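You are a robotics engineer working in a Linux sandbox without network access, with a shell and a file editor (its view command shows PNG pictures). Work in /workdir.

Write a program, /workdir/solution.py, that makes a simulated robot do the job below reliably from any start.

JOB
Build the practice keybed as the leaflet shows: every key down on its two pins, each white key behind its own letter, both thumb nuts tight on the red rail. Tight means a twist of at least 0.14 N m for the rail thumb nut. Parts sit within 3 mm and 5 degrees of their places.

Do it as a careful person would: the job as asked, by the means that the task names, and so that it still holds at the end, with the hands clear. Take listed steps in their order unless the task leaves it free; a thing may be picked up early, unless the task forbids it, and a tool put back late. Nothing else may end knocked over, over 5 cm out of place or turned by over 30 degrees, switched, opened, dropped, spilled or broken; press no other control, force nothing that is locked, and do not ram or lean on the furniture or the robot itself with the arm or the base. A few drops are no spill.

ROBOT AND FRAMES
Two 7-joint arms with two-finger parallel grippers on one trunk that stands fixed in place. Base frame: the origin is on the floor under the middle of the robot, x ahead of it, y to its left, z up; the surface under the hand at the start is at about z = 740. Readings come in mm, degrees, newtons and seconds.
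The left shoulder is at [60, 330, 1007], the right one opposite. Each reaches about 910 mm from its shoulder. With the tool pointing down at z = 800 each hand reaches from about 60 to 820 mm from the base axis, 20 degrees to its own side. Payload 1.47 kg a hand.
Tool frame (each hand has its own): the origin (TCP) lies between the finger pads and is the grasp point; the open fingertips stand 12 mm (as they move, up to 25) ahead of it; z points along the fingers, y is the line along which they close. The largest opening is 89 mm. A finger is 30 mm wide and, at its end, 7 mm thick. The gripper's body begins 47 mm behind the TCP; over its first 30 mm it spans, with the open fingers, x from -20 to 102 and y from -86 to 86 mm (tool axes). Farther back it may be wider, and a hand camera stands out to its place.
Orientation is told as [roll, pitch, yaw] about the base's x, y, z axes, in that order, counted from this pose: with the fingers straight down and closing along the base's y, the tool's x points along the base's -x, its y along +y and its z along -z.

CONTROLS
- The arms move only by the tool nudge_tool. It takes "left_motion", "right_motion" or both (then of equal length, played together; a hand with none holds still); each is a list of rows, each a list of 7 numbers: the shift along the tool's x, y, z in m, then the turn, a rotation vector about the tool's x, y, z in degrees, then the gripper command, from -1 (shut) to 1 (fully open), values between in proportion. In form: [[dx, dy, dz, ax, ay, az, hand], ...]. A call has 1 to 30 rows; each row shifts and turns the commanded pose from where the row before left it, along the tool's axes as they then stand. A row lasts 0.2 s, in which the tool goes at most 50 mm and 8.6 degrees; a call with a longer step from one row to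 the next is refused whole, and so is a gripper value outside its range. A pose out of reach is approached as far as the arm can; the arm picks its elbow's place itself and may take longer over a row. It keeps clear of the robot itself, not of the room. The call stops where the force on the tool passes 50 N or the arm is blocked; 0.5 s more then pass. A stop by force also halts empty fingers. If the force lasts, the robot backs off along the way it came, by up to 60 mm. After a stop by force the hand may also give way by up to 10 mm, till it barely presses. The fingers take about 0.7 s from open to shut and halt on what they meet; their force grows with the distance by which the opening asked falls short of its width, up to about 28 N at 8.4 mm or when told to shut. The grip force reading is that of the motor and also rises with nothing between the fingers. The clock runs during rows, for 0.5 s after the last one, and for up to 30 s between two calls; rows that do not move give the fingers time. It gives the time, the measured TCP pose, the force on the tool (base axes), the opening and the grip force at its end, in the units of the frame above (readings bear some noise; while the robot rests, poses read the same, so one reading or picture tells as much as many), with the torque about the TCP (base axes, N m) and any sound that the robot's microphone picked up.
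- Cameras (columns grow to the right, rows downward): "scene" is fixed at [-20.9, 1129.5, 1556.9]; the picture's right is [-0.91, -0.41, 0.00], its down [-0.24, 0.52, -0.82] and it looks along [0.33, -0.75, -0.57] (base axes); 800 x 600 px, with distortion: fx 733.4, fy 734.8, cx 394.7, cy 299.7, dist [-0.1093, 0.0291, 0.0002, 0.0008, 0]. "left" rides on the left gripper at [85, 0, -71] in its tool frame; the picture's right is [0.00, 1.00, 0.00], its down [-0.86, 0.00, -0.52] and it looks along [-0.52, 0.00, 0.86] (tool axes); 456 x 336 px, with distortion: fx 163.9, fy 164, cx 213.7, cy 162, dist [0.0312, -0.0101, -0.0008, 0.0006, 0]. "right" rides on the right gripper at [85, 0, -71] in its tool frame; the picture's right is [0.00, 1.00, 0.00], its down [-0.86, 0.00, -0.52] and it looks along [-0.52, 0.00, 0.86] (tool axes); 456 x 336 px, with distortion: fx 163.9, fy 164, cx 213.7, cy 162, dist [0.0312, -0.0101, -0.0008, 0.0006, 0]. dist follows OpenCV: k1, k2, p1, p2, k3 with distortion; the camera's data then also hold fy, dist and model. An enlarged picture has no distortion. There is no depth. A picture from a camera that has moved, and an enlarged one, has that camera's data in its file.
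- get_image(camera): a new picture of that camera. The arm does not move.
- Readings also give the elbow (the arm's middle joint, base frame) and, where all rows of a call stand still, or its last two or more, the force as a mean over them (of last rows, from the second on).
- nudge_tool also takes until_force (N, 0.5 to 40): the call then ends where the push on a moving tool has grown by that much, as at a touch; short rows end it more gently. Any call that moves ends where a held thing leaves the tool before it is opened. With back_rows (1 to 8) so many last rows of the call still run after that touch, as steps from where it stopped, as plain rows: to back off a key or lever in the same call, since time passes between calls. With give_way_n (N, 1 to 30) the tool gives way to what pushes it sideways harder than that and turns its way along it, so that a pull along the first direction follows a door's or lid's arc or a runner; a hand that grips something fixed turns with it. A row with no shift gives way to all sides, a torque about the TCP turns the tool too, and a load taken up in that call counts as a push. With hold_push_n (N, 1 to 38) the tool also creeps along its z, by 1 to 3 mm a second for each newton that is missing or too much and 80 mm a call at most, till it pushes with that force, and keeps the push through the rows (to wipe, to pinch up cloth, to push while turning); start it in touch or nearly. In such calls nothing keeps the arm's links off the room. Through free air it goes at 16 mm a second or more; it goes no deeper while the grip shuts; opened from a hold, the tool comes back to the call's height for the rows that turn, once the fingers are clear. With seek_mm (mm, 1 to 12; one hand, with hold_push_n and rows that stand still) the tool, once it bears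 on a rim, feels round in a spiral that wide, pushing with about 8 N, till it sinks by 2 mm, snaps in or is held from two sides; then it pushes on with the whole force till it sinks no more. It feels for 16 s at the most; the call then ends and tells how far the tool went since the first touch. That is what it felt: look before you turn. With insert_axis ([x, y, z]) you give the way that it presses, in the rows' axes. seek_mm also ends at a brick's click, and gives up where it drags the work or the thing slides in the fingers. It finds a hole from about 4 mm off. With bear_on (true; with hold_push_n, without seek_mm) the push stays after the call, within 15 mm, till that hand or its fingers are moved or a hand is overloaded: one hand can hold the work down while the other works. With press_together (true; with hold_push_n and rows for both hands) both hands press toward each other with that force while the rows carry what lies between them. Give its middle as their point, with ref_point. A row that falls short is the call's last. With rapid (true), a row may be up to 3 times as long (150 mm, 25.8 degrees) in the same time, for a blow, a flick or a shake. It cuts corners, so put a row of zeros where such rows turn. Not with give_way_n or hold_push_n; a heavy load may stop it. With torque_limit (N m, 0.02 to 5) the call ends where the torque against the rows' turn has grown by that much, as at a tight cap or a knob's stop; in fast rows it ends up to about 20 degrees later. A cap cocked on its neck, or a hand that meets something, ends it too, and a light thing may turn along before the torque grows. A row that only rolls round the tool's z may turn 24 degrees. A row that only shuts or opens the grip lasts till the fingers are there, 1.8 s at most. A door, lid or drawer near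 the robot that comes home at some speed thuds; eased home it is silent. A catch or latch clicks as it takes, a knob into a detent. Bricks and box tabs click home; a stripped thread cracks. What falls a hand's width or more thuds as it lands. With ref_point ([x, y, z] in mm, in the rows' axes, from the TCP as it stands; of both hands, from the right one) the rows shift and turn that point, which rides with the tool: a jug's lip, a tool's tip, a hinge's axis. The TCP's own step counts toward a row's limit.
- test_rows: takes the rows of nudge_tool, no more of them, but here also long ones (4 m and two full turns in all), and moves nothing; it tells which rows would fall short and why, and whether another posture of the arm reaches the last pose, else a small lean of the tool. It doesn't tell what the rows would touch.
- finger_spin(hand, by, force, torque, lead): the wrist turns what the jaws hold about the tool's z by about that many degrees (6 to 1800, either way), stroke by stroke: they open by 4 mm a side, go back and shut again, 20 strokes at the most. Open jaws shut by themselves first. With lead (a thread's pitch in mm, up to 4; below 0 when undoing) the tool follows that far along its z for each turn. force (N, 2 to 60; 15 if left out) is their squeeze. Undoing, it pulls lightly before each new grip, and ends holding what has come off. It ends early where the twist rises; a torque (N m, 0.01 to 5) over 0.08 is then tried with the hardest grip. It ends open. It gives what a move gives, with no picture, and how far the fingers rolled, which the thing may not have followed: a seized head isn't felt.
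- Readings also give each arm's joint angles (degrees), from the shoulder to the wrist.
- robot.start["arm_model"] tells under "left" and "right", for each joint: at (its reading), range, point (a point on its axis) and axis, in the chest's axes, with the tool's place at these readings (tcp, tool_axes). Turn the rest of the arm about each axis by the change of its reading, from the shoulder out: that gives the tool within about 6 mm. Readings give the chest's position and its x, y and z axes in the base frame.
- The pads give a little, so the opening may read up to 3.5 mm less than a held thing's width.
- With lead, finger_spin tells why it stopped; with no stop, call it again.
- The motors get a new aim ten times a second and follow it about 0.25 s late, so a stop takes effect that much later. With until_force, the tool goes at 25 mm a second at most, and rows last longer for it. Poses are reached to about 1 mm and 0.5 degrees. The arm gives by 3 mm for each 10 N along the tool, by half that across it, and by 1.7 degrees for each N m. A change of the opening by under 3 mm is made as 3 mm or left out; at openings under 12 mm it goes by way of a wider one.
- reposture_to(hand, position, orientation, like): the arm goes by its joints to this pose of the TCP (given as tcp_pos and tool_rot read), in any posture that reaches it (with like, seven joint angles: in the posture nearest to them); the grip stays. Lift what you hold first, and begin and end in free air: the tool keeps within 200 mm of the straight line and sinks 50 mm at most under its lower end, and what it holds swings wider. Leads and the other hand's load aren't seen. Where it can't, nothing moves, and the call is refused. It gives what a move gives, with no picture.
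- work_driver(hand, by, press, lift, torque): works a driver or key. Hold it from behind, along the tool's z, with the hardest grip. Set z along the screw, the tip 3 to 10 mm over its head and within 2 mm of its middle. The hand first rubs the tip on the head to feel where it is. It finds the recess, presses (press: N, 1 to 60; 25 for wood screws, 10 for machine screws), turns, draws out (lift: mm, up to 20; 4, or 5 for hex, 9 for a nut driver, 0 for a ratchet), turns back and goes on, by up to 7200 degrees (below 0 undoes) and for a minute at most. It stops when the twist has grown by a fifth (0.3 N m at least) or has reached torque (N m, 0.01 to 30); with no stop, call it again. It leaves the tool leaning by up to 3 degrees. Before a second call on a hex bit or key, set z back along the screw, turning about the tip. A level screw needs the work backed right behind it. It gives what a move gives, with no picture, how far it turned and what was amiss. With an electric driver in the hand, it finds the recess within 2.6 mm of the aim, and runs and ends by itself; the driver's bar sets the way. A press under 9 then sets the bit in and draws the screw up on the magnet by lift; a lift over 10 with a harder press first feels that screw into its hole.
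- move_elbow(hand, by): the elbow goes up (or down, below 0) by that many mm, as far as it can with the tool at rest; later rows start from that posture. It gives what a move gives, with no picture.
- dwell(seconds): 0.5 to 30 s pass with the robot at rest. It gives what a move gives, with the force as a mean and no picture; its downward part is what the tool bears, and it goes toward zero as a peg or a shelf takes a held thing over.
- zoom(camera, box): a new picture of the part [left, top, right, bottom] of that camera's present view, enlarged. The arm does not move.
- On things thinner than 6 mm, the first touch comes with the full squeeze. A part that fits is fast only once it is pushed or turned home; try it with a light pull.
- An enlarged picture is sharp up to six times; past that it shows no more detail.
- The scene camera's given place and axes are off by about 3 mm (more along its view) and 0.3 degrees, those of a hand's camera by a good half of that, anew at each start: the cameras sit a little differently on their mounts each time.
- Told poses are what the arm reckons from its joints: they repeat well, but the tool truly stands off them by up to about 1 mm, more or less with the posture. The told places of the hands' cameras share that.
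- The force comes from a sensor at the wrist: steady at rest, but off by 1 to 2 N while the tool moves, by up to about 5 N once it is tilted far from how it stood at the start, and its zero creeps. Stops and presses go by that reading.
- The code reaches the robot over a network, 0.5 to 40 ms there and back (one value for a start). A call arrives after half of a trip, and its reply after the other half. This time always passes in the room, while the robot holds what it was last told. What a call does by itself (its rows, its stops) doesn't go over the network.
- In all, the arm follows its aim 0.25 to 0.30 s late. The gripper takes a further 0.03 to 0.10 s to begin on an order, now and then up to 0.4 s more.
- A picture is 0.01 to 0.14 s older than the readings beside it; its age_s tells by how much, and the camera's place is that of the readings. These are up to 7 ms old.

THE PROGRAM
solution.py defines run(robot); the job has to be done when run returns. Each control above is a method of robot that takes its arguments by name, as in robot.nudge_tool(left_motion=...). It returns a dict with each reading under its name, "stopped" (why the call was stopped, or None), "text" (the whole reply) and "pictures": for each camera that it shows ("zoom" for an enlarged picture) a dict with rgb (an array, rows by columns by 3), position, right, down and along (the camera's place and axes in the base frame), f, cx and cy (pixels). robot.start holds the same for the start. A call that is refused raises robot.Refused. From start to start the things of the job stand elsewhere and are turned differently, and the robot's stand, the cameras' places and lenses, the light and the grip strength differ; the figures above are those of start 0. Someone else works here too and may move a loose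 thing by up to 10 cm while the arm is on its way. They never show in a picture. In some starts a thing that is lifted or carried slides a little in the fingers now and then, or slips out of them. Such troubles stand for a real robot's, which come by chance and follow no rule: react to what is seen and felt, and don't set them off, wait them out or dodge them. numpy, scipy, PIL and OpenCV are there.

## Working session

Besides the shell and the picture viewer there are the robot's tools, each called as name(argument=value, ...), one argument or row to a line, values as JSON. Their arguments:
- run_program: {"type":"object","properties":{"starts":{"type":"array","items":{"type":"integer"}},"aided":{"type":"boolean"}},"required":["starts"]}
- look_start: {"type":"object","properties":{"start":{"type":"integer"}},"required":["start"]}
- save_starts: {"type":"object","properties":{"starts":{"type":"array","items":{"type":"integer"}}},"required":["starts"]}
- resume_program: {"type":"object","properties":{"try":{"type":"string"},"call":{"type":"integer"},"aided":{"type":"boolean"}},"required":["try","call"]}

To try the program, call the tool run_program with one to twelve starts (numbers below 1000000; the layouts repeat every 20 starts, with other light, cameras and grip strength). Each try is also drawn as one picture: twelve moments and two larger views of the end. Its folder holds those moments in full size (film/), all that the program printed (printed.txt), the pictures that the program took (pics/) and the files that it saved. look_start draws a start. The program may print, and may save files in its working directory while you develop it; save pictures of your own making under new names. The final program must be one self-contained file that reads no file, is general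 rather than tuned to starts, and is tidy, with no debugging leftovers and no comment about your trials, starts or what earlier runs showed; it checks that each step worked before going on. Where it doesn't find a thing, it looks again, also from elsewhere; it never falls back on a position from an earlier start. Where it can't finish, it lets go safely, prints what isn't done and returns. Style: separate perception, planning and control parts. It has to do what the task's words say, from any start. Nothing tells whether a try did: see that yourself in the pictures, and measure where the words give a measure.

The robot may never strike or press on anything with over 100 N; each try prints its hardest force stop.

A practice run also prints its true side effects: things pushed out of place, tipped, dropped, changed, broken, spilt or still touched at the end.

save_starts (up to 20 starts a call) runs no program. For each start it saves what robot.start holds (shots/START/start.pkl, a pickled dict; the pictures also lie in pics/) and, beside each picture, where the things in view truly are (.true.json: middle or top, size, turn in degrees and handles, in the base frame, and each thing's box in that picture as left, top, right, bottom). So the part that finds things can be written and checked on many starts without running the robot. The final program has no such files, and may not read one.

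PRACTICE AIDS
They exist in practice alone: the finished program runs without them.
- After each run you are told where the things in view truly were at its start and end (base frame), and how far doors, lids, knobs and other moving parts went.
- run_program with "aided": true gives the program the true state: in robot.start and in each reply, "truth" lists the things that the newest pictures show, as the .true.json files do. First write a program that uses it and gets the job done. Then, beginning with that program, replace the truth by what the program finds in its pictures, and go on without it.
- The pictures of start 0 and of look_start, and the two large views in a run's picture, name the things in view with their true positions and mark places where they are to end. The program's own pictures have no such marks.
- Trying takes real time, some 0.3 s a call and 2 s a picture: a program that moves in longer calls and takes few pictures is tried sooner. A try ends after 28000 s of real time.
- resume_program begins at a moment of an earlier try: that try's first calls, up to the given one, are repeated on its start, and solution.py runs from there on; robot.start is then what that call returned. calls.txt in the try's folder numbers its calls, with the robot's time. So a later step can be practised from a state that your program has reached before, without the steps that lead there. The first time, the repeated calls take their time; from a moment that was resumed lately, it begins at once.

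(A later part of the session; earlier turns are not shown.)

run_program(
  starts=[0,21,42,84,168,189,210,231],
  aided=true,
)

```text
start 0: the program ran to its end; ended at 18 s after 24 calls; force stops 0; side effects: none; picture: runs/008_start0/film.png
truly, at the start (base frame, mm): key frame middle [413.0, 75.0, 788.0], turned -90.0 degrees; low c piano key middle [310.0, 305.0, 761.0], turned -94.0 degrees; d piano key middle [310.0, -267.0, 761.0], turned -89.0 degrees; e piano key middle [310.0, -99.0, 761.0], turned -93.0 degrees; f piano key middle [483.0, -155.0, 761.0], turned -86.0 degrees; g piano key middle [310.0, 249.0, 761.0], turned -90.0 degrees; a piano key middle [483.0, 305.0, 761.0], turned -94.0 degrees; b piano key middle [310.0, 417.0, 761.0], turned -89.0 degrees; high c piano key middle [310.0, -211.0, 761.0], turned -91.0 degrees; sharp piano key middle [483.0, 249.0, 766.0], turned -89.0 degrees; sharp piano key middle [310.0, 361.0, 766.0], turned -88.0 degrees; sharp piano key middle [483.0, 361.0, 766.0], turned -91.0 degrees; sharp piano key middle [310.0, -155.0, 766.0], turned -90.0 degrees; sharp piano key middle [483.0, -99.0, 766.0], turned -89.0 degrees; cheek block middle [489.0, 452.0, 769.0], turned 92.0 degrees; cheek block middle [450.0, -309.0, 769.0], turned -3.0 degrees
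truly, at the end (base frame, mm): key frame middle [413.0, 75.0, 788.0], turned -90.0 degrees; low c piano key middle [310.0, 305.0, 761.0], turned -94.0 degrees; d piano key middle [310.0, -267.0, 761.0], turned -89.0 degrees; e piano key middle [310.0, -99.0, 761.0], turned -93.0 degrees; f piano key middle [483.0, -155.0, 761.0], turned -86.0 degrees; g piano key middle [310.0, 249.0, 761.0], turned -90.0 degrees; a piano key middle [483.0, 305.0, 761.0], turned -94.0 degrees; b piano key middle [310.0, 417.0, 761.0], turned -89.0 degrees; high c piano key middle [310.0, -211.0, 761.0], turned -91.0 degrees; sharp piano key middle [483.0, 249.0, 766.0], turned -89.0 degrees; sharp piano key middle [310.0, 361.0, 766.0], turned -88.0 degrees; sharp piano key middle [483.0, 361.0, 766.0], turned -91.0 degrees; sharp piano key middle [310.0, -155.0, 766.0], turned -90.0 degrees; sharp piano key middle [483.0, -99.0, 766.0], turned -89.0 degrees; cheek block middle [489.0, 452.0, 769.0], turned 92.0 degrees; cheek block middle [450.0, -309.0, 769.0], turned -3.0 degrees

start 21: the program ran to its end; ended at 18 s after 24 calls; force stops 0; side effects: none; picture: runs/008_start21/film.png
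truly, at the start (base frame, mm): key frame middle [515.0, 78.0, 788.0], turned -90.0 degrees; low c piano key middle [410.0, 307.0, 761.0], turned -94.0 degrees; d piano key middle [415.0, -265.0, 761.0], turned -89.0 degrees; e piano key middle [413.0, -97.0, 761.0], turned -93.0 degrees; f piano key middle [587.0, -151.0, 761.0], turned -86.0 degrees; g piano key middle [410.0, 251.0, 761.0], turned -90.0 degrees; a piano key middle [583.0, 309.0, 761.0], turned -94.0 degrees; b piano key middle [409.0, 419.0, 761.0], turned -89.0 degrees; high c piano key middle [414.0, -209.0, 761.0], turned -91.0 degrees; sharp piano key middle [583.0, 253.0, 766.0], turned -89.0 degrees; sharp piano key middle [409.0, 363.0, 766.0], turned -88.0 degrees; sharp piano key middle [582.0, 365.0, 766.0], turned -91.0 degrees; sharp piano key middle [414.0, -153.0, 766.0], turned -90.0 degrees; sharp piano key middle [586.0, -95.0, 766.0], turned -89.0 degrees; cheek block middle [582.0, 421.0, 769.0], turned -90.0 degrees; cheek block middle [671.0, -263.0, 769.0], turned 107.0 degrees
truly, at the end (base frame, mm): key frame middle [515.0, 78.0, 788.0], turned -90.0 degrees; low c piano key middle [410.0, 307.0, 761.0], turned -94.0 degrees; d piano key middle [415.0, -265.0, 761.0], turned -89.0 degrees; e piano key middle [413.0, -97.0, 761.0], turned -93.0 degrees; f piano key middle [587.0, -151.0, 761.0], turned -86.0 degrees; g piano key middle [410.0, 251.0, 761.0], turned -90.0 degrees; a piano key middle [583.0, 309.0, 761.0], turned -94.0 degrees; b piano key middle [409.0, 419.0, 761.0], turned -89.0 degrees; high c piano key middle [414.0, -209.0, 761.0], turned -91.0 degrees; sharp piano key middle [583.0, 253.0, 766.0], turned -89.0 degrees; sharp piano key middle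 [409.0, 363.0, 766.0], turned -88.0 degrees; sharp piano key middle [582.0, 365.0, 766.0], turned -91.0 degrees; sharp piano key middle [414.0, -153.0, 766.0], turned -90.0 degrees; sharp piano key middle [586.0, -95.0, 766.0], turned -89.0 degrees; cheek block middle [582.0, 421.0, 769.0], turned -90.0 degrees; cheek block middle [671.0, -263.0, 769.0], turned 107.0 degrees

start 42: the program ran to its end; ended at 16 s after 24 calls; force stops 0; side effects: none; picture: runs/008_start42/film.png
truly, at the start (base frame, mm): key frame middle [422.0, 75.0, 788.0], turned -92.0 degrees; low c piano key middle [327.0, 309.0, 761.0], turned -96.0 degrees; d piano key middle [307.0, -263.0, 761.0], turned -91.0 degrees; e piano key middle [313.0, -95.0, 761.0], turned -95.0 degrees; f piano key middle [484.0, -157.0, 761.0], turned -88.0 degrees; g piano key middle [326.0, 253.0, 761.0], turned -92.0 degrees; a piano key middle [500.0, 303.0, 761.0], turned -96.0 degrees; b piano key middle [331.0, 421.0, 761.0], turned -91.0 degrees; high c piano key middle [309.0, -207.0, 761.0], turned -93.0 degrees; sharp piano key middle [498.0, 247.0, 766.0], turned -91.0 degrees; sharp piano key middle [329.0, 365.0, 766.0], turned -90.0 degrees; sharp piano key middle [502.0, 359.0, 766.0], turned -93.0 degrees; sharp piano key middle [311.0, -151.0, 766.0], turned -92.0 degrees; sharp piano key middle [486.0, -101.0, 766.0], turned -91.0 degrees; cheek block middle [517.0, 438.0, 769.0], turned 97.0 degrees; cheek block middle [574.0, -300.0, 769.0], turned -71.0 degrees
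truly, at the end (base frame, mm): key frame middle [422.0, 75.0, 788.0], turned -92.0 degrees; low c piano key middle [327.0, 309.0, 761.0], turned -96.0 degrees; d piano key middle [307.0, -263.0, 761.0], turned -91.0 degrees; e piano key middle [313.0, -95.0, 761.0], turned -95.0 degrees; f piano key middle [484.0, -157.0, 761.0], turned -88.0 degrees; g piano key middle [326.0, 253.0, 761.0], turned -92.0 degrees; a piano key middle [500.0, 303.0, 761.0], turned -96.0 degrees; b piano key middle [331.0, 421.0, 761.0], turned -91.0 degrees; high c piano key middle [309.0, -207.0, 761.0], turned -93.0 degrees; sharp piano key middle [498.0, 247.0, 766.0], turned -91.0 degrees; sharp piano key middle [329.0, 365.0, 766.0], turned -90.0 degrees; sharp piano key middle [502.0, 359.0, 766.0], turned -93.0 degrees; sharp piano key middle [311.0, -151.0, 766.0], turned -92.0 degrees; sharp piano key middle [486.0, -101.0, 766.0], turned -91.0 degrees; cheek block middle [517.0, 438.0, 769.0], turned 97.0 degrees; cheek block middle [574.0, -300.0, 769.0], turned -71.0 degrees

start 84: the program ran to its end; ended at 16 s after 24 calls; force stops 0; side effects: none; picture: runs/008_start84/film.png
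truly, at the start (base frame, mm): key frame middle [420.0, 173.0, 788.0], turned -91.0 degrees; low c piano key middle [319.0, 404.0, 761.0], turned -95.0 degrees; d piano key middle [313.0, -168.0, 761.0], turned -90.0 degrees; e piano key middle [315.0, 0.0, 761.0], turned -94.0 degrees; f piano key middle [487.0, -58.0, 761.0], turned -87.0 degrees; g piano key middle [319.0, 348.0, 761.0], turned -91.0 degrees; a piano key middle [492.0, 402.0, 761.0], turned -95.0 degrees; b piano key middle [296.0, 519.0, 761.0], turned 92.0 degrees; high c piano key middle [313.0, -112.0, 761.0], turned -92.0 degrees; sharp piano key middle [492.0, 346.0, 766.0], turned -90.0 degrees; sharp piano key middle [320.0, 460.0, 766.0], turned -89.0 degrees; sharp piano key middle [493.0, 458.0, 766.0], turned -92.0 degrees; sharp piano key middle [314.0, -56.0, 766.0], turned -91.0 degrees; sharp piano key middle [488.0, -2.0, 766.0], turned -90.0 degrees; cheek block middle [578.0, 555.0, 769.0], turned 122.0 degrees; cheek block middle [513.0, -179.0, 769.0], turned -98.0 degrees
truly, at the end (base frame, mm): key frame middle [420.0, 173.0, 788.0], turned -91.0 degrees; low c piano key middle [319.0, 404.0, 761.0], turned -95.0 degrees; d piano key middle [313.0, -168.0, 761.0], turned -90.0 degrees; e piano key middle [315.0, 0.0, 761.0], turned -94.0 degrees; f piano key middle [487.0, -58.0, 761.0], turned -87.0 degrees; g piano key middle [319.0, 348.0, 761.0], turned -91.0 degrees; a piano key middle [492.0, 402.0, 761.0], turned -95.0 degrees; b piano key middle [296.0, 519.0, 761.0], turned 92.0 degrees; high c piano key middle [313.0, -112.0, 761.0], turned -92.0 degrees; sharp piano key middle [492.0, 346.0, 766.0], turned -90.0 degrees; sharp piano key middle [320.0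, 460.0, 766.0], turned -89.0 degrees; sharp piano key middle [493.0, 458.0, 766.0], turned -92.0 degrees; sharp piano key middle [314.0, -56.0, 766.0], turned -91.0 degrees; sharp piano key middle [488.0, -2.0, 766.0], turned -90.0 degrees; cheek block middle [578.0, 555.0, 769.0], turned 122.0 degrees; cheek block middle [513.0, -179.0, 769.0], turned -98.0 degrees

start 168: the program ran to its end; ended at 18 s after 24 calls; force stops 0; side effects: none; picture: runs/008_start168/film.png
truly, at the start (base frame, mm): key frame middle [413.0, 75.0, 788.0], turned -90.0 degrees; low c piano key middle [310.0, 305.0, 761.0], turned -94.0 degrees; d piano key middle [310.0, -267.0, 761.0], turned -89.0 degrees; e piano key middle [310.0, -99.0, 761.0], turned -93.0 degrees; f piano key middle [483.0, -155.0, 761.0], turned -86.0 degrees; g piano key middle [310.0, 249.0, 761.0], turned -90.0 degrees; a piano key middle [483.0, 305.0, 761.0], turned -94.0 degrees; b piano key middle [310.0, 417.0, 761.0], turned -89.0 degrees; high c piano key middle [310.0, -211.0, 761.0], turned -91.0 degrees; sharp piano key middle [483.0, 249.0, 766.0], turned -89.0 degrees; sharp piano key middle [310.0, 361.0, 766.0], turned -88.0 degrees; sharp piano key middle [483.0, 361.0, 766.0], turned -91.0 degrees; sharp piano key middle [310.0, -155.0, 766.0], turned -90.0 degrees; sharp piano key middle [483.0, -99.0, 766.0], turned -89.0 degrees; cheek block middle [484.0, 451.0, 769.0], turned 56.0 degrees; cheek block middle [534.0, -323.0, 767.0], turned 15.0 degrees
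truly, at the end (base frame, mm): key frame middle [413.0, 75.0, 788.0], turned -90.0 degrees; low c piano key middle [310.0, 305.0, 761.0], turned -94.0 degrees; d piano key middle [310.0, -267.0, 761.0], turned -89.0 degrees; e piano key middle [310.0, -99.0, 761.0], turned -93.0 degrees; f piano key middle [483.0, -155.0, 761.0], turned -86.0 degrees; g piano key middle [310.0, 249.0, 761.0], turned -90.0 degrees; a piano key middle [483.0, 305.0, 761.0], turned -94.0 degrees; b piano key middle [310.0, 417.0, 761.0], turned -89.0 degrees; high c piano key middle [310.0, -211.0, 761.0], turned -91.0 degrees; sharp piano key middle [483.0, 249.0, 766.0], turned -89.0 degrees; sharp piano key middle [310.0, 361.0, 766.0], turned -88.0 degrees; sharp piano key middle [483.0, 361.0, 766.0], turned -91.0 degrees; sharp piano key middle [310.0, -155.0, 766.0], turned -90.0 degrees; sharp piano key middle [483.0, -99.0, 766.0], turned -89.0 degrees; cheek block middle [484.0, 451.0, 769.0], turned 56.0 degrees; cheek block middle [534.0, -323.0, 767.0], turned 15.0 degrees

start 189: the program ran to its end; ended at 16 s after 24 calls; force stops 0; side effects: none; picture: runs/008_start189/film.png
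truly, at the start (base frame, mm): key frame middle [463.0, 125.0, 788.0], turned -90.0 degrees; low c piano key middle [360.0, 355.0, 761.0], turned -94.0 degrees; d piano key middle [360.0, -217.0, 761.0], turned -89.0 degrees; e piano key middle [360.0, -49.0, 761.0], turned -93.0 degrees; f piano key middle [533.0, -105.0, 761.0], turned -86.0 degrees; g piano key middle [360.0, 299.0, 761.0], turned -90.0 degrees; a piano key middle [533.0, 355.0, 761.0], turned -94.0 degrees; b piano key middle [360.0, 467.0, 761.0], turned -89.0 degrees; high c piano key middle [360.0, -161.0, 761.0], turned -91.0 degrees; sharp piano key middle [533.0, 299.0, 766.0], turned -89.0 degrees; sharp piano key middle [360.0, 411.0, 766.0], turned -88.0 degrees; sharp piano key middle [533.0, 411.0, 766.0], turned -91.0 degrees; sharp piano key middle [360.0, -105.0, 766.0], turned -90.0 degrees; sharp piano key middle [533.0, -49.0, 766.0], turned -89.0 degrees; cheek block middle [556.0, 495.0, 769.0], turned -55.0 degrees; cheek block middle [658.0, -175.0, 769.0], turned -68.0 degrees
truly, at the end (base frame, mm): key frame middle [463.0, 125.0, 788.0], turned -90.0 degrees; low c piano key middle [360.0, 355.0, 761.0], turned -94.0 degrees; d piano key middle [360.0, -217.0, 761.0], turned -89.0 degrees; e piano key middle [360.0, -49.0, 761.0], turned -93.0 degrees; f piano key middle [533.0, -105.0, 761.0], turned -86.0 degrees; g piano key middle [360.0, 299.0, 761.0], turned -90.0 degrees; a piano key middle [533.0, 355.0, 761.0], turned -94.0 degrees; b piano key middle [360.0, 467.0, 761.0], turned -89.0 degrees; high c piano key middle [360.0, -161.0, 761.0], turned -91.0 degrees; sharp piano key middle [533.0, 299.0, 766.0], turned -89.0 degrees; sharp piano key middle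 [360.0, 411.0, 766.0], turned -88.0 degrees; sharp piano key middle [533.0, 411.0, 766.0], turned -91.0 degrees; sharp piano key middle [360.0, -105.0, 766.0], turned -90.0 degrees; sharp piano key middle [533.0, -49.0, 766.0], turned -89.0 degrees; cheek block middle [556.0, 495.0, 769.0], turned -55.0 degrees; cheek block middle [658.0, -175.0, 769.0], turned -68.0 degrees

start 210: the program ran to its end; ended at 17 s after 24 calls; force stops 0; side effects: none; picture: runs/008_start210/film.png
truly, at the start (base frame, mm): key frame middle [440.0, 177.0, 788.0], turned -87.0 degrees; low c piano key middle [360.0, 405.0, 761.0], turned -94.0 degrees; d piano key middle [360.0, -167.0, 761.0], turned -89.0 degrees; e piano key middle [360.0, 1.0, 761.0], turned -93.0 degrees; f piano key middle [533.0, -55.0, 761.0], turned -86.0 degrees; g piano key middle [360.0, 349.0, 761.0], turned -90.0 degrees; a piano key middle [533.0, 405.0, 761.0], turned -94.0 degrees; b piano key middle [360.0, 517.0, 761.0], turned -89.0 degrees; high c piano key middle [360.0, -111.0, 761.0], turned -91.0 degrees; sharp piano key middle [533.0, 349.0, 766.0], turned -89.0 degrees; sharp piano key middle [360.0, 461.0, 766.0], turned -88.0 degrees; sharp piano key middle [533.0, 461.0, 766.0], turned -91.0 degrees; sharp piano key middle [360.0, -55.0, 766.0], turned -90.0 degrees; sharp piano key middle [533.0, 1.0, 766.0], turned -89.0 degrees; cheek block middle [503.0, 571.0, 767.0], turned -134.0 degrees; cheek block middle [582.0, -193.0, 769.0], turned -61.0 degrees
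truly, at the end (base frame, mm): key frame middle [440.0, 177.0, 788.0], turned -87.0 degrees; low c piano key middle [360.0, 405.0, 761.0], turned -94.0 degrees; d piano key middle [360.0, -167.0, 761.0], turned -89.0 degrees; e piano key middle [360.0, 1.0, 761.0], turned -93.0 degrees; f piano key middle [533.0, -55.0, 761.0], turned -86.0 degrees; g piano key middle [360.0, 349.0, 761.0], turned -90.0 degrees; a piano key middle [533.0, 405.0, 761.0], turned -94.0 degrees; b piano key middle [360.0, 517.0, 761.0], turned -89.0 degrees; high c piano key middle [360.0, -111.0, 761.0], turned -91.0 degrees; sharp piano key middle [533.0, 349.0, 766.0], turned -89.0 degrees; sharp piano key middle [360.0, 461.0, 766.0], turned -88.0 degrees; sharp piano key middle [533.0, 461.0, 766.0], turned -91.0 degrees; sharp piano key middle [360.0, -55.0, 766.0], turned -90.0 degrees; sharp piano key middle [533.0, 1.0, 766.0], turned -89.0 degrees; cheek block middle [503.0, 571.0, 767.0], turned -134.0 degrees; cheek block middle [582.0, -193.0, 769.0], turned -61.0 degrees

start 231: the program ran to its end; ended at 18 s after 24 calls; force stops 0; side effects: none; picture: runs/008_start231/film.png
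truly, at the start (base frame, mm): key frame middle [513.0, 125.0, 788.0], turned -90.0 degrees; low c piano key middle [410.0, 355.0, 761.0], turned -94.0 degrees; d piano key middle [391.0, -218.0, 761.0], turned 100.0 degrees; e piano key middle [410.0, -49.0, 761.0], turned -93.0 degrees; f piano key middle [583.0, -105.0, 761.0], turned -86.0 degrees; g piano key middle [410.0, 299.0, 761.0], turned -90.0 degrees; a piano key middle [583.0, 355.0, 761.0], turned -94.0 degrees; b piano key middle [410.0, 467.0, 761.0], turned -89.0 degrees; high c piano key middle [410.0, -161.0, 761.0], turned -91.0 degrees; sharp piano key middle [583.0, 299.0, 766.0], turned -89.0 degrees; sharp piano key middle [410.0, 411.0, 766.0], turned -88.0 degrees; sharp piano key middle [583.0, 411.0, 766.0], turned -91.0 degrees; sharp piano key middle [410.0, -105.0, 766.0], turned -90.0 degrees; sharp piano key middle [583.0, -49.0, 766.0], turned -89.0 degrees; cheek block middle [557.0, 520.0, 770.0], turned 130.0 degrees; cheek block middle [647.0, -249.0, 769.0], turned 67.0 degrees
truly, at the end (base frame, mm): key frame middle [513.0, 125.0, 788.0], turned -90.0 degrees; low c piano key middle [410.0, 355.0, 761.0], turned -94.0 degrees; d piano key middle [391.0, -218.0, 761.0], turned 100.0 degrees; e piano key middle [410.0, -49.0, 761.0], turned -93.0 degrees; f piano key middle [583.0, -105.0, 761.0], turned -86.0 degrees; g piano key middle [410.0, 299.0, 761.0], turned -90.0 degrees; a piano key middle [583.0, 355.0, 761.0], turned -94.0 degrees; b piano key middle [410.0, 467.0, 761.0], turned -89.0 degrees; high c piano key middle [410.0, -161.0, 761.0], turned -91.0 degrees; sharp piano key middle [583.0, 299.0, 766.0], turned -89.0 degrees; sharp piano key middle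 [410.0, 411.0, 766.0], turned -88.0 degrees; sharp piano key middle [583.0, 411.0, 766.0], turned -91.0 degrees; sharp piano key middle [410.0, -105.0, 766.0], turned -90.0 degrees; sharp piano key middle [583.0, -49.0, 766.0], turned -89.0 degrees; cheek block middle [557.0, 520.0, 770.0], turned 130.0 degrees; cheek block middle [647.0, -249.0, 769.0], turned 67.0 degrees
```

```bash
cd /workdir; ls; ls src dev runs; wc -l src/*; cat src/10_geometry.py
```

```text
dev
pics
runs
shots
solution.py
src
start0
dev:
ba.py
base.py
colstat.py
e1.py
e2.py
gather.py
geo.py
lib.py
mont.py

runs:
002_start0
003_start0
004_start0
005_start0
006_start0
006_start105
006_start126
006_start147
006_start168
006_start189
006_start21
006_start210
006_start231
006_start42
006_start63
006_start84
007_start0
008_start0
008_start168
008_start189
008_start21
008_start210
008_start231
008_start42
008_start84

src:
10_geometry.py
20_parts.py
30_perception.py
  124 src/10_geometry.py
  258 src/20_parts.py
  409 src/30_perception.py
  791 total
"""Builds the practice keybed: white keys, sharps, cheek blocks, red rail and thumb nuts.

Lengths are in mm and angles in degrees. Poses are 4x4 matrices. A part's own axes have x along
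its length (toward the rear of the keybed), z up and the origin in the middle of its underside.
A hand's axes have the origin at the TCP, z back along the fingers and the camera on the -x side.
"""
from dataclasses import dataclass, field
from itertools import product

import cv2
import numpy as np
from scipy.ndimage import maximum_filter1d
from scipy.spatial.transform import Rotation


# ======================================================================================
# Geometry
# ======================================================================================

def pose(x=0.0, y=0.0, z=0.0, yaw=0.0, pitch=0.0, roll=0.0):
    matrix = np.eye(4)
    matrix[:3, :3] = Rotation.from_euler("xyz", [roll, pitch, yaw], degrees=True).as_matrix()
    matrix[:3, 3] = x, y, z
    return matrix


def inverse(matrix):
    return np.linalg.inv(matrix)


def carry(matrix, points):
    return np.asarray(points, float) @ matrix[:3, :3].T + matrix[:3, 3]


def shifted(matrix, x=0.0, y=0.0, z=0.0):
    """The same pose, moved along the base's axes."""
    return pose(x, y, z) @ matrix


def at_height(matrix, z):
    return shifted(matrix, z=z - matrix[2, 3])


def heading(matrix):
    return np.degrees(np.arctan2(matrix[1, 0], matrix[0, 0]))


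def tilt(matrix):
    return np.degrees(np.arccos(np.clip(matrix[2, 2], -1, 1)))


def levelled(matrix):
    return pose(*matrix[:3, 3], yaw=heading(matrix))


def twist_pose(twist):
    """The pose for a shift and a rotation vector."""
    matrix = np.eye(4)
    matrix[:3, :3] = Rotation.from_rotvec(twist[3:], degrees=True).as_matrix()
    matrix[:3, 3] = twist[:3]
    return matrix


def twist_between(first, second):
    """The shift and rotation vector, in the first pose's axes, that lead to the second."""
    step = inverse(first) @ second
    return np.r_[step[:3, 3], Rotation.from_matrix(step[:3, :3]).as_rotvec(degrees=True)]


def distance(first, second):
    return np.linalg.norm(first[:3, 3] - second[:3, 3])


def angle(first, second):
    return np.linalg.norm(twist_between(first, second)[3:])


def unit(vectors):
    return vectors / np.maximum(np.linalg.norm(vectors, axis=-1, keepdims=True), 1e-9)


class Solid:
    """A union of boxes, each with a pose and half its size."""

    def __init__(self, poses=(), halves=()):
        self.poses = np.reshape(poses, (-1, 4, 4))
        self.halves = np.reshape(halves, (-1, 3))

    @classmethod
    def box(cls, x, y, z):
        bounds = np.array([x, y, z], float)
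        return cls([pose(*bounds.mean(axis=1))], [np.ptp(bounds, axis=1) / 2])

    def __add__(self, other):
        return Solid(np.r_[self.poses, other.poses], np.r_[self.halves, other.halves])

    def placed(self, matrix):
        return Solid(matrix @ self.poses, self.halves)

    def _local(self, points):
        return (points[None] - self.poses[:, None, :3, 3]) @ self.poses[:, :3, :3]

    def points(self, step=np.inf):
        """The boxes' corners, and points that fill them this far apart."""
        grids = [list(product(*(np.linspace(-h, h, int(2 * h / step) + 2) for h in half)))
                 for half in self.halves]
        return np.vstack([carry(matrix, grid) for matrix, grid in zip(self.poses, grids)])

    def gap(self, points):
        """The least distance of the points from the solid; below zero if one is inside."""
        beyond = np.abs(self._local(points)) - self.halves[:, None]
        gaps = np.linalg.norm(np.maximum(beyond, 0), axis=2) + np.minimum(beyond.max(axis=2), 0)
        return gaps.min(initial=np.inf)

    def hides(self, eye, points):
        """Which of the points cannot be seen from the eye."""
        start = self._local(eye[None])
        ray = self._local(points) - start + 1e-9
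        half = self.halves[:, None] - 0.2
        near, far = (-half - start) / ray, (half - start) / ray
        enter, leave = np.minimum(near, far).max(axis=2), np.maximum(near, far).min(axis=2)
        return ((enter < leave) & (enter < 1) & (leave > 0)).any(axis=0)
```

```bash
cd /workdir; cat src/20_parts.py
```

```text
# ======================================================================================
# The things: their shapes, and their seats as the leaflet shows them
# ======================================================================================

# Paints: a stretch of chroma (log red/green, log green/blue), its width, and log lightness.
PAINTS = {
    "ivory": ((0.02, 0.04), (0.08, 0.21), 0.075, (4.55, 9.0)),
    "wood": ((0.12, 0.32), (0.25, 0.60), 0.07, (3.5, 9.0)),
    "black": ((0.04, 0.10), (0.11, 0.22), 0.07, (0.0, 4.85)),
    "brown": ((0.24, 0.24), (0.42, 0.45), 0.06, (0.0, 4.95)),
    "brass": ((0.10, 0.60), (0.35, 1.40), 0.17, (3.9, 9.0)),
    "red": ((0.62, 0.16), (1.20, 0.28), 0.16, (0.0, 9.0)),
    "orange": ((0.38, 0.55), (0.62, 0.95), 0.12, (4.0, 9.0)),
    "yellow": ((0.13, 0.75), (0.20, 1.45), 0.13, (4.0, 9.0)),
    "green": ((-0.22, 0.45), (-0.65, 0.78), 0.15, (0.0, 9.0)),
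    "teal": ((-0.38, 0.14), (-1.00, 0.16), 0.15, (0.0, 9.0)),
    "blue": ((-0.07, -0.24), (-0.35, -0.75), 0.14, (0.0, 9.0)),
    "purple": ((0.32, -0.22), (0.68, -0.60), 0.15, (0.0, 9.0)),
}
PAINT_NAMES = [*PAINTS, "hole"]
MAT_CHROMA = np.array([-0.05, 0.0])
MARK_SPACING = 3.0


class Shape:
    """Marks along the borders of a thing's faces, and the solid that it fills.

    A mark holds its point, the border's direction, the face's normal and the way across the face.
    """

    def __init__(self, marks=(), paints=(), solid=None):
        self.marks = np.reshape(marks, (-1, 4, 3))
        self.paints = np.array(paints, int)
        self.solid = solid or Solid()

    def __add__(self, other):
        return Shape(np.r_[self.marks, other.marks], np.r_[self.paints, other.paints],
                     self.solid + other.solid)

    def placed(self, matrix):
        marks = self.marks @ matrix[:3, :3].T
        marks[:, 0] += matrix[:3, 3]
        return Shape(marks, self.paints, self.solid.placed(matrix))


def face(corners, paint):
    """A flat face; its corners run anticlockwise as seen from outside."""
    starts = np.array(corners, float)
    sides = np.roll(starts, -1, axis=0) - starts
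    normal = unit(np.cross(starts, sides).sum(axis=0))
    marks = []
    for start, side in zip(starts, sides):
        length = np.linalg.norm(side)
        if length < 1.5:
            continue
        along = side / length
        inward = np.cross(normal, along)
        count = max(3, int(length / MARK_SPACING))
        for point in start + np.outer(np.linspace(0, 1, count + 2)[1:-1], side):
            share = (point - starts) @ along / (sides @ along + 1e-9)
            across = (starts + share[:, None] * sides - point) @ inward
            depth = across[(share >= 0) & (share <= 1) & (across > 0.1)].min()
            marks.append([point, along, normal, inward * depth])
    return Shape(marks, [PAINT_NAMES.index(paint)] * len(marks))


def disc(centre, radius, paint, band=None, facing=1):
    """A round face that looks up or down; its paint reaches in from the rim by the band."""
    turns = np.linspace(0, 2 * np.pi, max(12, int(radius * 2.5)), endpoint=False)
    outward = np.c_[np.cos(turns), np.sin(turns), 0 * turns]
    normal = np.tile([0.0, 0.0, facing], (len(turns), 1))
    marks = [centre + radius * outward, np.cross(normal, outward), normal,
             -outward * (band or 2 * radius)]
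    return Shape(np.stack(marks, axis=1), [PAINT_NAMES.index(paint)] * len(turns))


def rectangle(x, y):
    return [(x[0], y[0]), (x[1], y[0]), (x[1], y[1]), (x[0], y[1])]


def lid(outline, z, paint):
    return face([(*corner, z) for corner in outline], paint)


def walls(outline, z, paint):
    ends = zip(outline, outline[1:] + outline[:1])
    return sum((face([(*a, z[0]), (*b, z[0]), (*b, z[1]), (*a, z[1])], paint)
                for a, b in ends if np.hypot(a[0] - b[0], a[1] - b[1]) > 1.5), Shape())


def filled(x, y, z):
    return Shape(solid=Solid.box(x, y, z))


def cuboid(x, y, z, paint):
    outline = rectangle(x, y)
    return (lid(outline, z[1], paint) + walls(outline, z, paint) + lid(outline[::-1], z[0], paint)
            + filled(x, y, z))


def pin_slot(x, y):
    outline = rectangle((x - 3.3, x + 3.3), (y - 2.3, y + 2.3))
    return lid(outline, KEY_HEIGHT, "hole") + lid(outline[::-1], 0, "hole")


def bores(spacing, radius, height):
    return sum((disc((x, 0, z), radius, "hole", facing=1 if z else -1)
                for x in (-spacing, spacing) for z in (0, height)), Shape())


KEY_PITCH, KEY_GAP, KEY_HEIGHT = 23.5, 1.2, 18.0
BOARD_TOP, FELT_TOP, REAR_PIN_TOP, STUD_TOP = 16.0, 22.0, 47.0, 73.0
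STUD_X, STUD_Y = 68.5, 108.5
BLOCK_HEIGHT, RAIL_HEIGHT, NUT_HEIGHT = 34.0, 10.5, 14.0
NOTES = [("low C", "red"), ("D", "orange"), ("E", "yellow"), ("F", "green"),
         ("G", "teal"), ("A", "blue"), ("B", "purple"), ("high C", "red")]
# The thirteen tails: five share the width of C to E, seven that of F to B, and high C has its own.
TAIL_BORDERS = KEY_PITCH * np.r_[np.linspace(4, 1, 6), np.linspace(1, -3, 8)[1:], -4]
WHITE_TAILS, SHARP_TAILS = (0, 2, 4, 5, 7, 9, 11, 12), (1, 3, 6, 8, 10)


def note_y(index):
    return (3.5 - index) * KEY_PITCH


def tail_span(index):
    return TAIL_BORDERS[index + 1] + KEY_GAP / 2, TAIL_BORDERS[index] - KEY_GAP / 2


def white_key_shape(tail, colour):
    head, (right, left), z = (KEY_PITCH - KEY_GAP) / 2, tail, (0, KEY_HEIGHT)

    def outline(end):
        return [(-70, -head), (-24, -head), (-24, right), (end, right),
                (end, left), (-24, left), (-24, head), (-70, head)]

    front = face([(-70, head, 0), (-70, -head, 0), (-70, -head, z[1]), (-70, head, z[1])], "ivory")
    sides = walls(outline(70), z, "wood")
    beside = sides.marks[:, 0, 0] > -69.9
    return (lid(outline(42), z[1], "ivory") + lid(rectangle((42, 70), tail), z[1], "wood")
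            + front + Shape(sides.marks[beside], sides.paints[beside])
            + lid(outline(70)[::-1], 0, "wood") + pin_slot(58, np.mean(tail))
            + disc((-56, 0, z[1]), 8.5, colour, band=4) + disc((-39, 0, z[1]), 3.45, colour)
            + filled((-70, -24), (-head, head), z) + filled((-25, 70), tail, z))


def sharp_shape():
    width, z, top = (-6.1, 6.1), (0, KEY_HEIGHT), 28.7
    base = rectangle((-46, 46), width)
    foot = [(*corner, z[1]) for corner in rectangle((-45, 18.2), (-5.8, 5.8))]
    crown = [(*corner, top) for corner in rectangle((-41.3, 18.2), (-5.55, 5.55))]
    cap = sum((face([foot[i - 1], foot[i], crown[i], crown[i - 1]], "black") for i in range(4)),
              face(crown, "black"))
    return (cap + walls(base, z, "wood") + lid(rectangle((18.2, 46), width), z[1], "wood")
            + lid(base[::-1], 0, "wood") + pin_slot(34.1, 0)
            + filled((-46, 46), width, z) + filled((-41.3, 18.2), (-5.55, 5.55), (17, top)))


def nut_shape():
    core = Solid.box((-10.8, 10.8), (-4.4, 4.4), (0, NUT_HEIGHT))
    return (disc((0, 0, NUT_HEIGHT), 11.7, "brass", band=8) + disc((0, 0, NUT_HEIGHT), 3.35, "hole")
            + Shape(solid=sum((core.placed(pose(yaw=45 * i)) for i in range(4)), Solid())))


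def frame_shape():
    board = rectangle((-83.8, 83.8), (-123.8, 123.8))
    shape = lid(board, BOARD_TOP - 1, "wood") + filled((-84, 84), (-124, 124), (0, BOARD_TOP - 1))
    shape += lid(rectangle((-82, -62), (-94, 94)), BOARD_TOP, "ivory")
    for index, (_, colour) in enumerate(NOTES):
        shape += disc((-72, note_y(index), BOARD_TOP), 8.55, colour, band=4)
    for x in (-39.5, 2.5, STUD_X):
        span = (x - 9.8, x + 9.8), (-93.8, 93.8)
        shape += lid(rectangle(*span), FELT_TOP, "red") + filled(*span, (0, FELT_TOP))
    for y in (-STUD_Y, STUD_Y):
        shape += filled((STUD_X - 3, STUD_X + 3), (y - 3, y + 3), (0, STUD_TOP))
    return shape


def leaflet_shape():
    sheet = face([(0, 210, 0), (0, -210, 0), (0, -210, 297), (0, 210, 297)], "ivory")
    return (sheet + filled((0, 30), (-210, 210), (0, 297))).placed(pose(z=2, pitch=27))


@dataclass(eq=False)
class Kind:
    """A kind of part, and where the fingers hold it to seat it."""
    name: str
    shape: Shape
    grip: tuple          # the middle of the grip on the part's top
    width: float         # between the fingers
    depth: float         # how far the fingertips reach down from the top
    period: float = 360  # the turn after which it looks the same
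    count: int = 1

    def __post_init__(self):
        self.corners = self.shape.solid.points()


@dataclass(eq=False)
class Step:
    """One part of the build, with its seat in the frame's axes."""
    name: str
    kind: Kind
    seat: np.ndarray
    lead: float          # how far above the seat the part meets its first pin or stud
    drop: float = 0.0    # how far above it a finger comes down on the neighbouring key


SHARP = Kind("sharp", sharp_shape(), (-12, 0, 28.7), 12.0, 8.0, count=5)
BLOCK = Kind("cheek block", cuboid((-69.7, 69.7), (-12.8, 12.8), (0, BLOCK_HEIGHT), "brown")
             + bores(58, 3.9, BLOCK_HEIGHT), (10, 0, BLOCK_HEIGHT), 26.0, 8.0, period=180, count=2)
RAIL = Kind("rail", cuboid((-121.3, 121.3), (-10.1, 10.1), (0, RAIL_HEIGHT), "red")
            + bores(STUD_Y, 3.7, RAIL_HEIGHT), (-20, 0, RAIL_HEIGHT), 20.0, 7.0, period=180)
NUT = Kind("thumb nut", nut_shape(), (0, 0, NUT_HEIGHT), 23.5, 10.0, period=15, count=2)
FRAME, LEAFLET = frame_shape(), leaflet_shape()


def build_steps():
    steps = []
    for index, ((note, colour), slot) in enumerate(zip(NOTES, WHITE_TAILS)):
        tail = np.array(tail_span(slot)) - note_y(index)
        abuts = slot - 1 in WHITE_TAILS
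        kind = Kind(f"{note} key", white_key_shape(tail, colour), (10, tail.mean(), KEY_HEIGHT),
                    np.ptp(tail), 6.5 if abuts else 8.0)
        steps.append(Step(kind.name, kind, pose(10.5, note_y(index), FELT_TOP),
                          REAR_PIN_TOP - FELT_TOP, kind.depth if abuts else 0.0))
    for note, slot in zip("CDFGA", SHARP_TAILS):
        steps.append(Step(f"{note} sharp", SHARP, pose(34.5, np.mean(tail_span(slot)), FELT_TOP),
                          REAR_PIN_TOP - FELT_TOP))
    sides = (("left", STUD_Y), ("right", -STUD_Y))
    rail_z, nut_z = BOARD_TOP + BLOCK_HEIGHT, BOARD_TOP + BLOCK_HEIGHT + RAIL_HEIGHT
    steps += [Step(f"{side} cheek block", BLOCK, pose(10.5, y, BOARD_TOP), STUD_TOP - BOARD_TOP)
              for side, y in sides]
    steps.append(Step("rail", RAIL, pose(STUD_X, 0, rail_z, yaw=90), STUD_TOP - rail_z))
    steps += [Step(f"{side} thumb nut", NUT, pose(STUD_X, y, nut_z), STUD_TOP - nut_z)
              for side, y in sides]
    return steps


STEPS = build_steps()
KINDS = list(dict.fromkeys(step.kind for step in STEPS))
FINGERTIP = 25.0


def hand_solid(opening):
    """The fingers, their links, the gripper's body and the camera, in the hand's axes."""
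    inner = opening / 2
    finger = (Solid.box((-16, 16), (inner, inner + 7), (-FINGERTIP, 16))
              + Solid.box((-16, 16), (inner + 7, inner + 13.5), (-16, 16))
              + Solid.box((-18, 18), (inner + 2, inner + 22), (14, 32))
              + Solid.box((-18, 18), (inner + 4, 52 + 0.75 * inner), (32, 50)))
    return (finger + finger.placed(pose(yaw=180))
            + Solid.box((-27, 27), (-52, 52), (47, 150))
            + Solid.box((27, 56), (-25, 25), (82, 120))
            + Solid.box((-112, -27), (-25, 25), (73, 110))
            + Solid.box((-50, 50), (-50, 50), (150, 280)))
```

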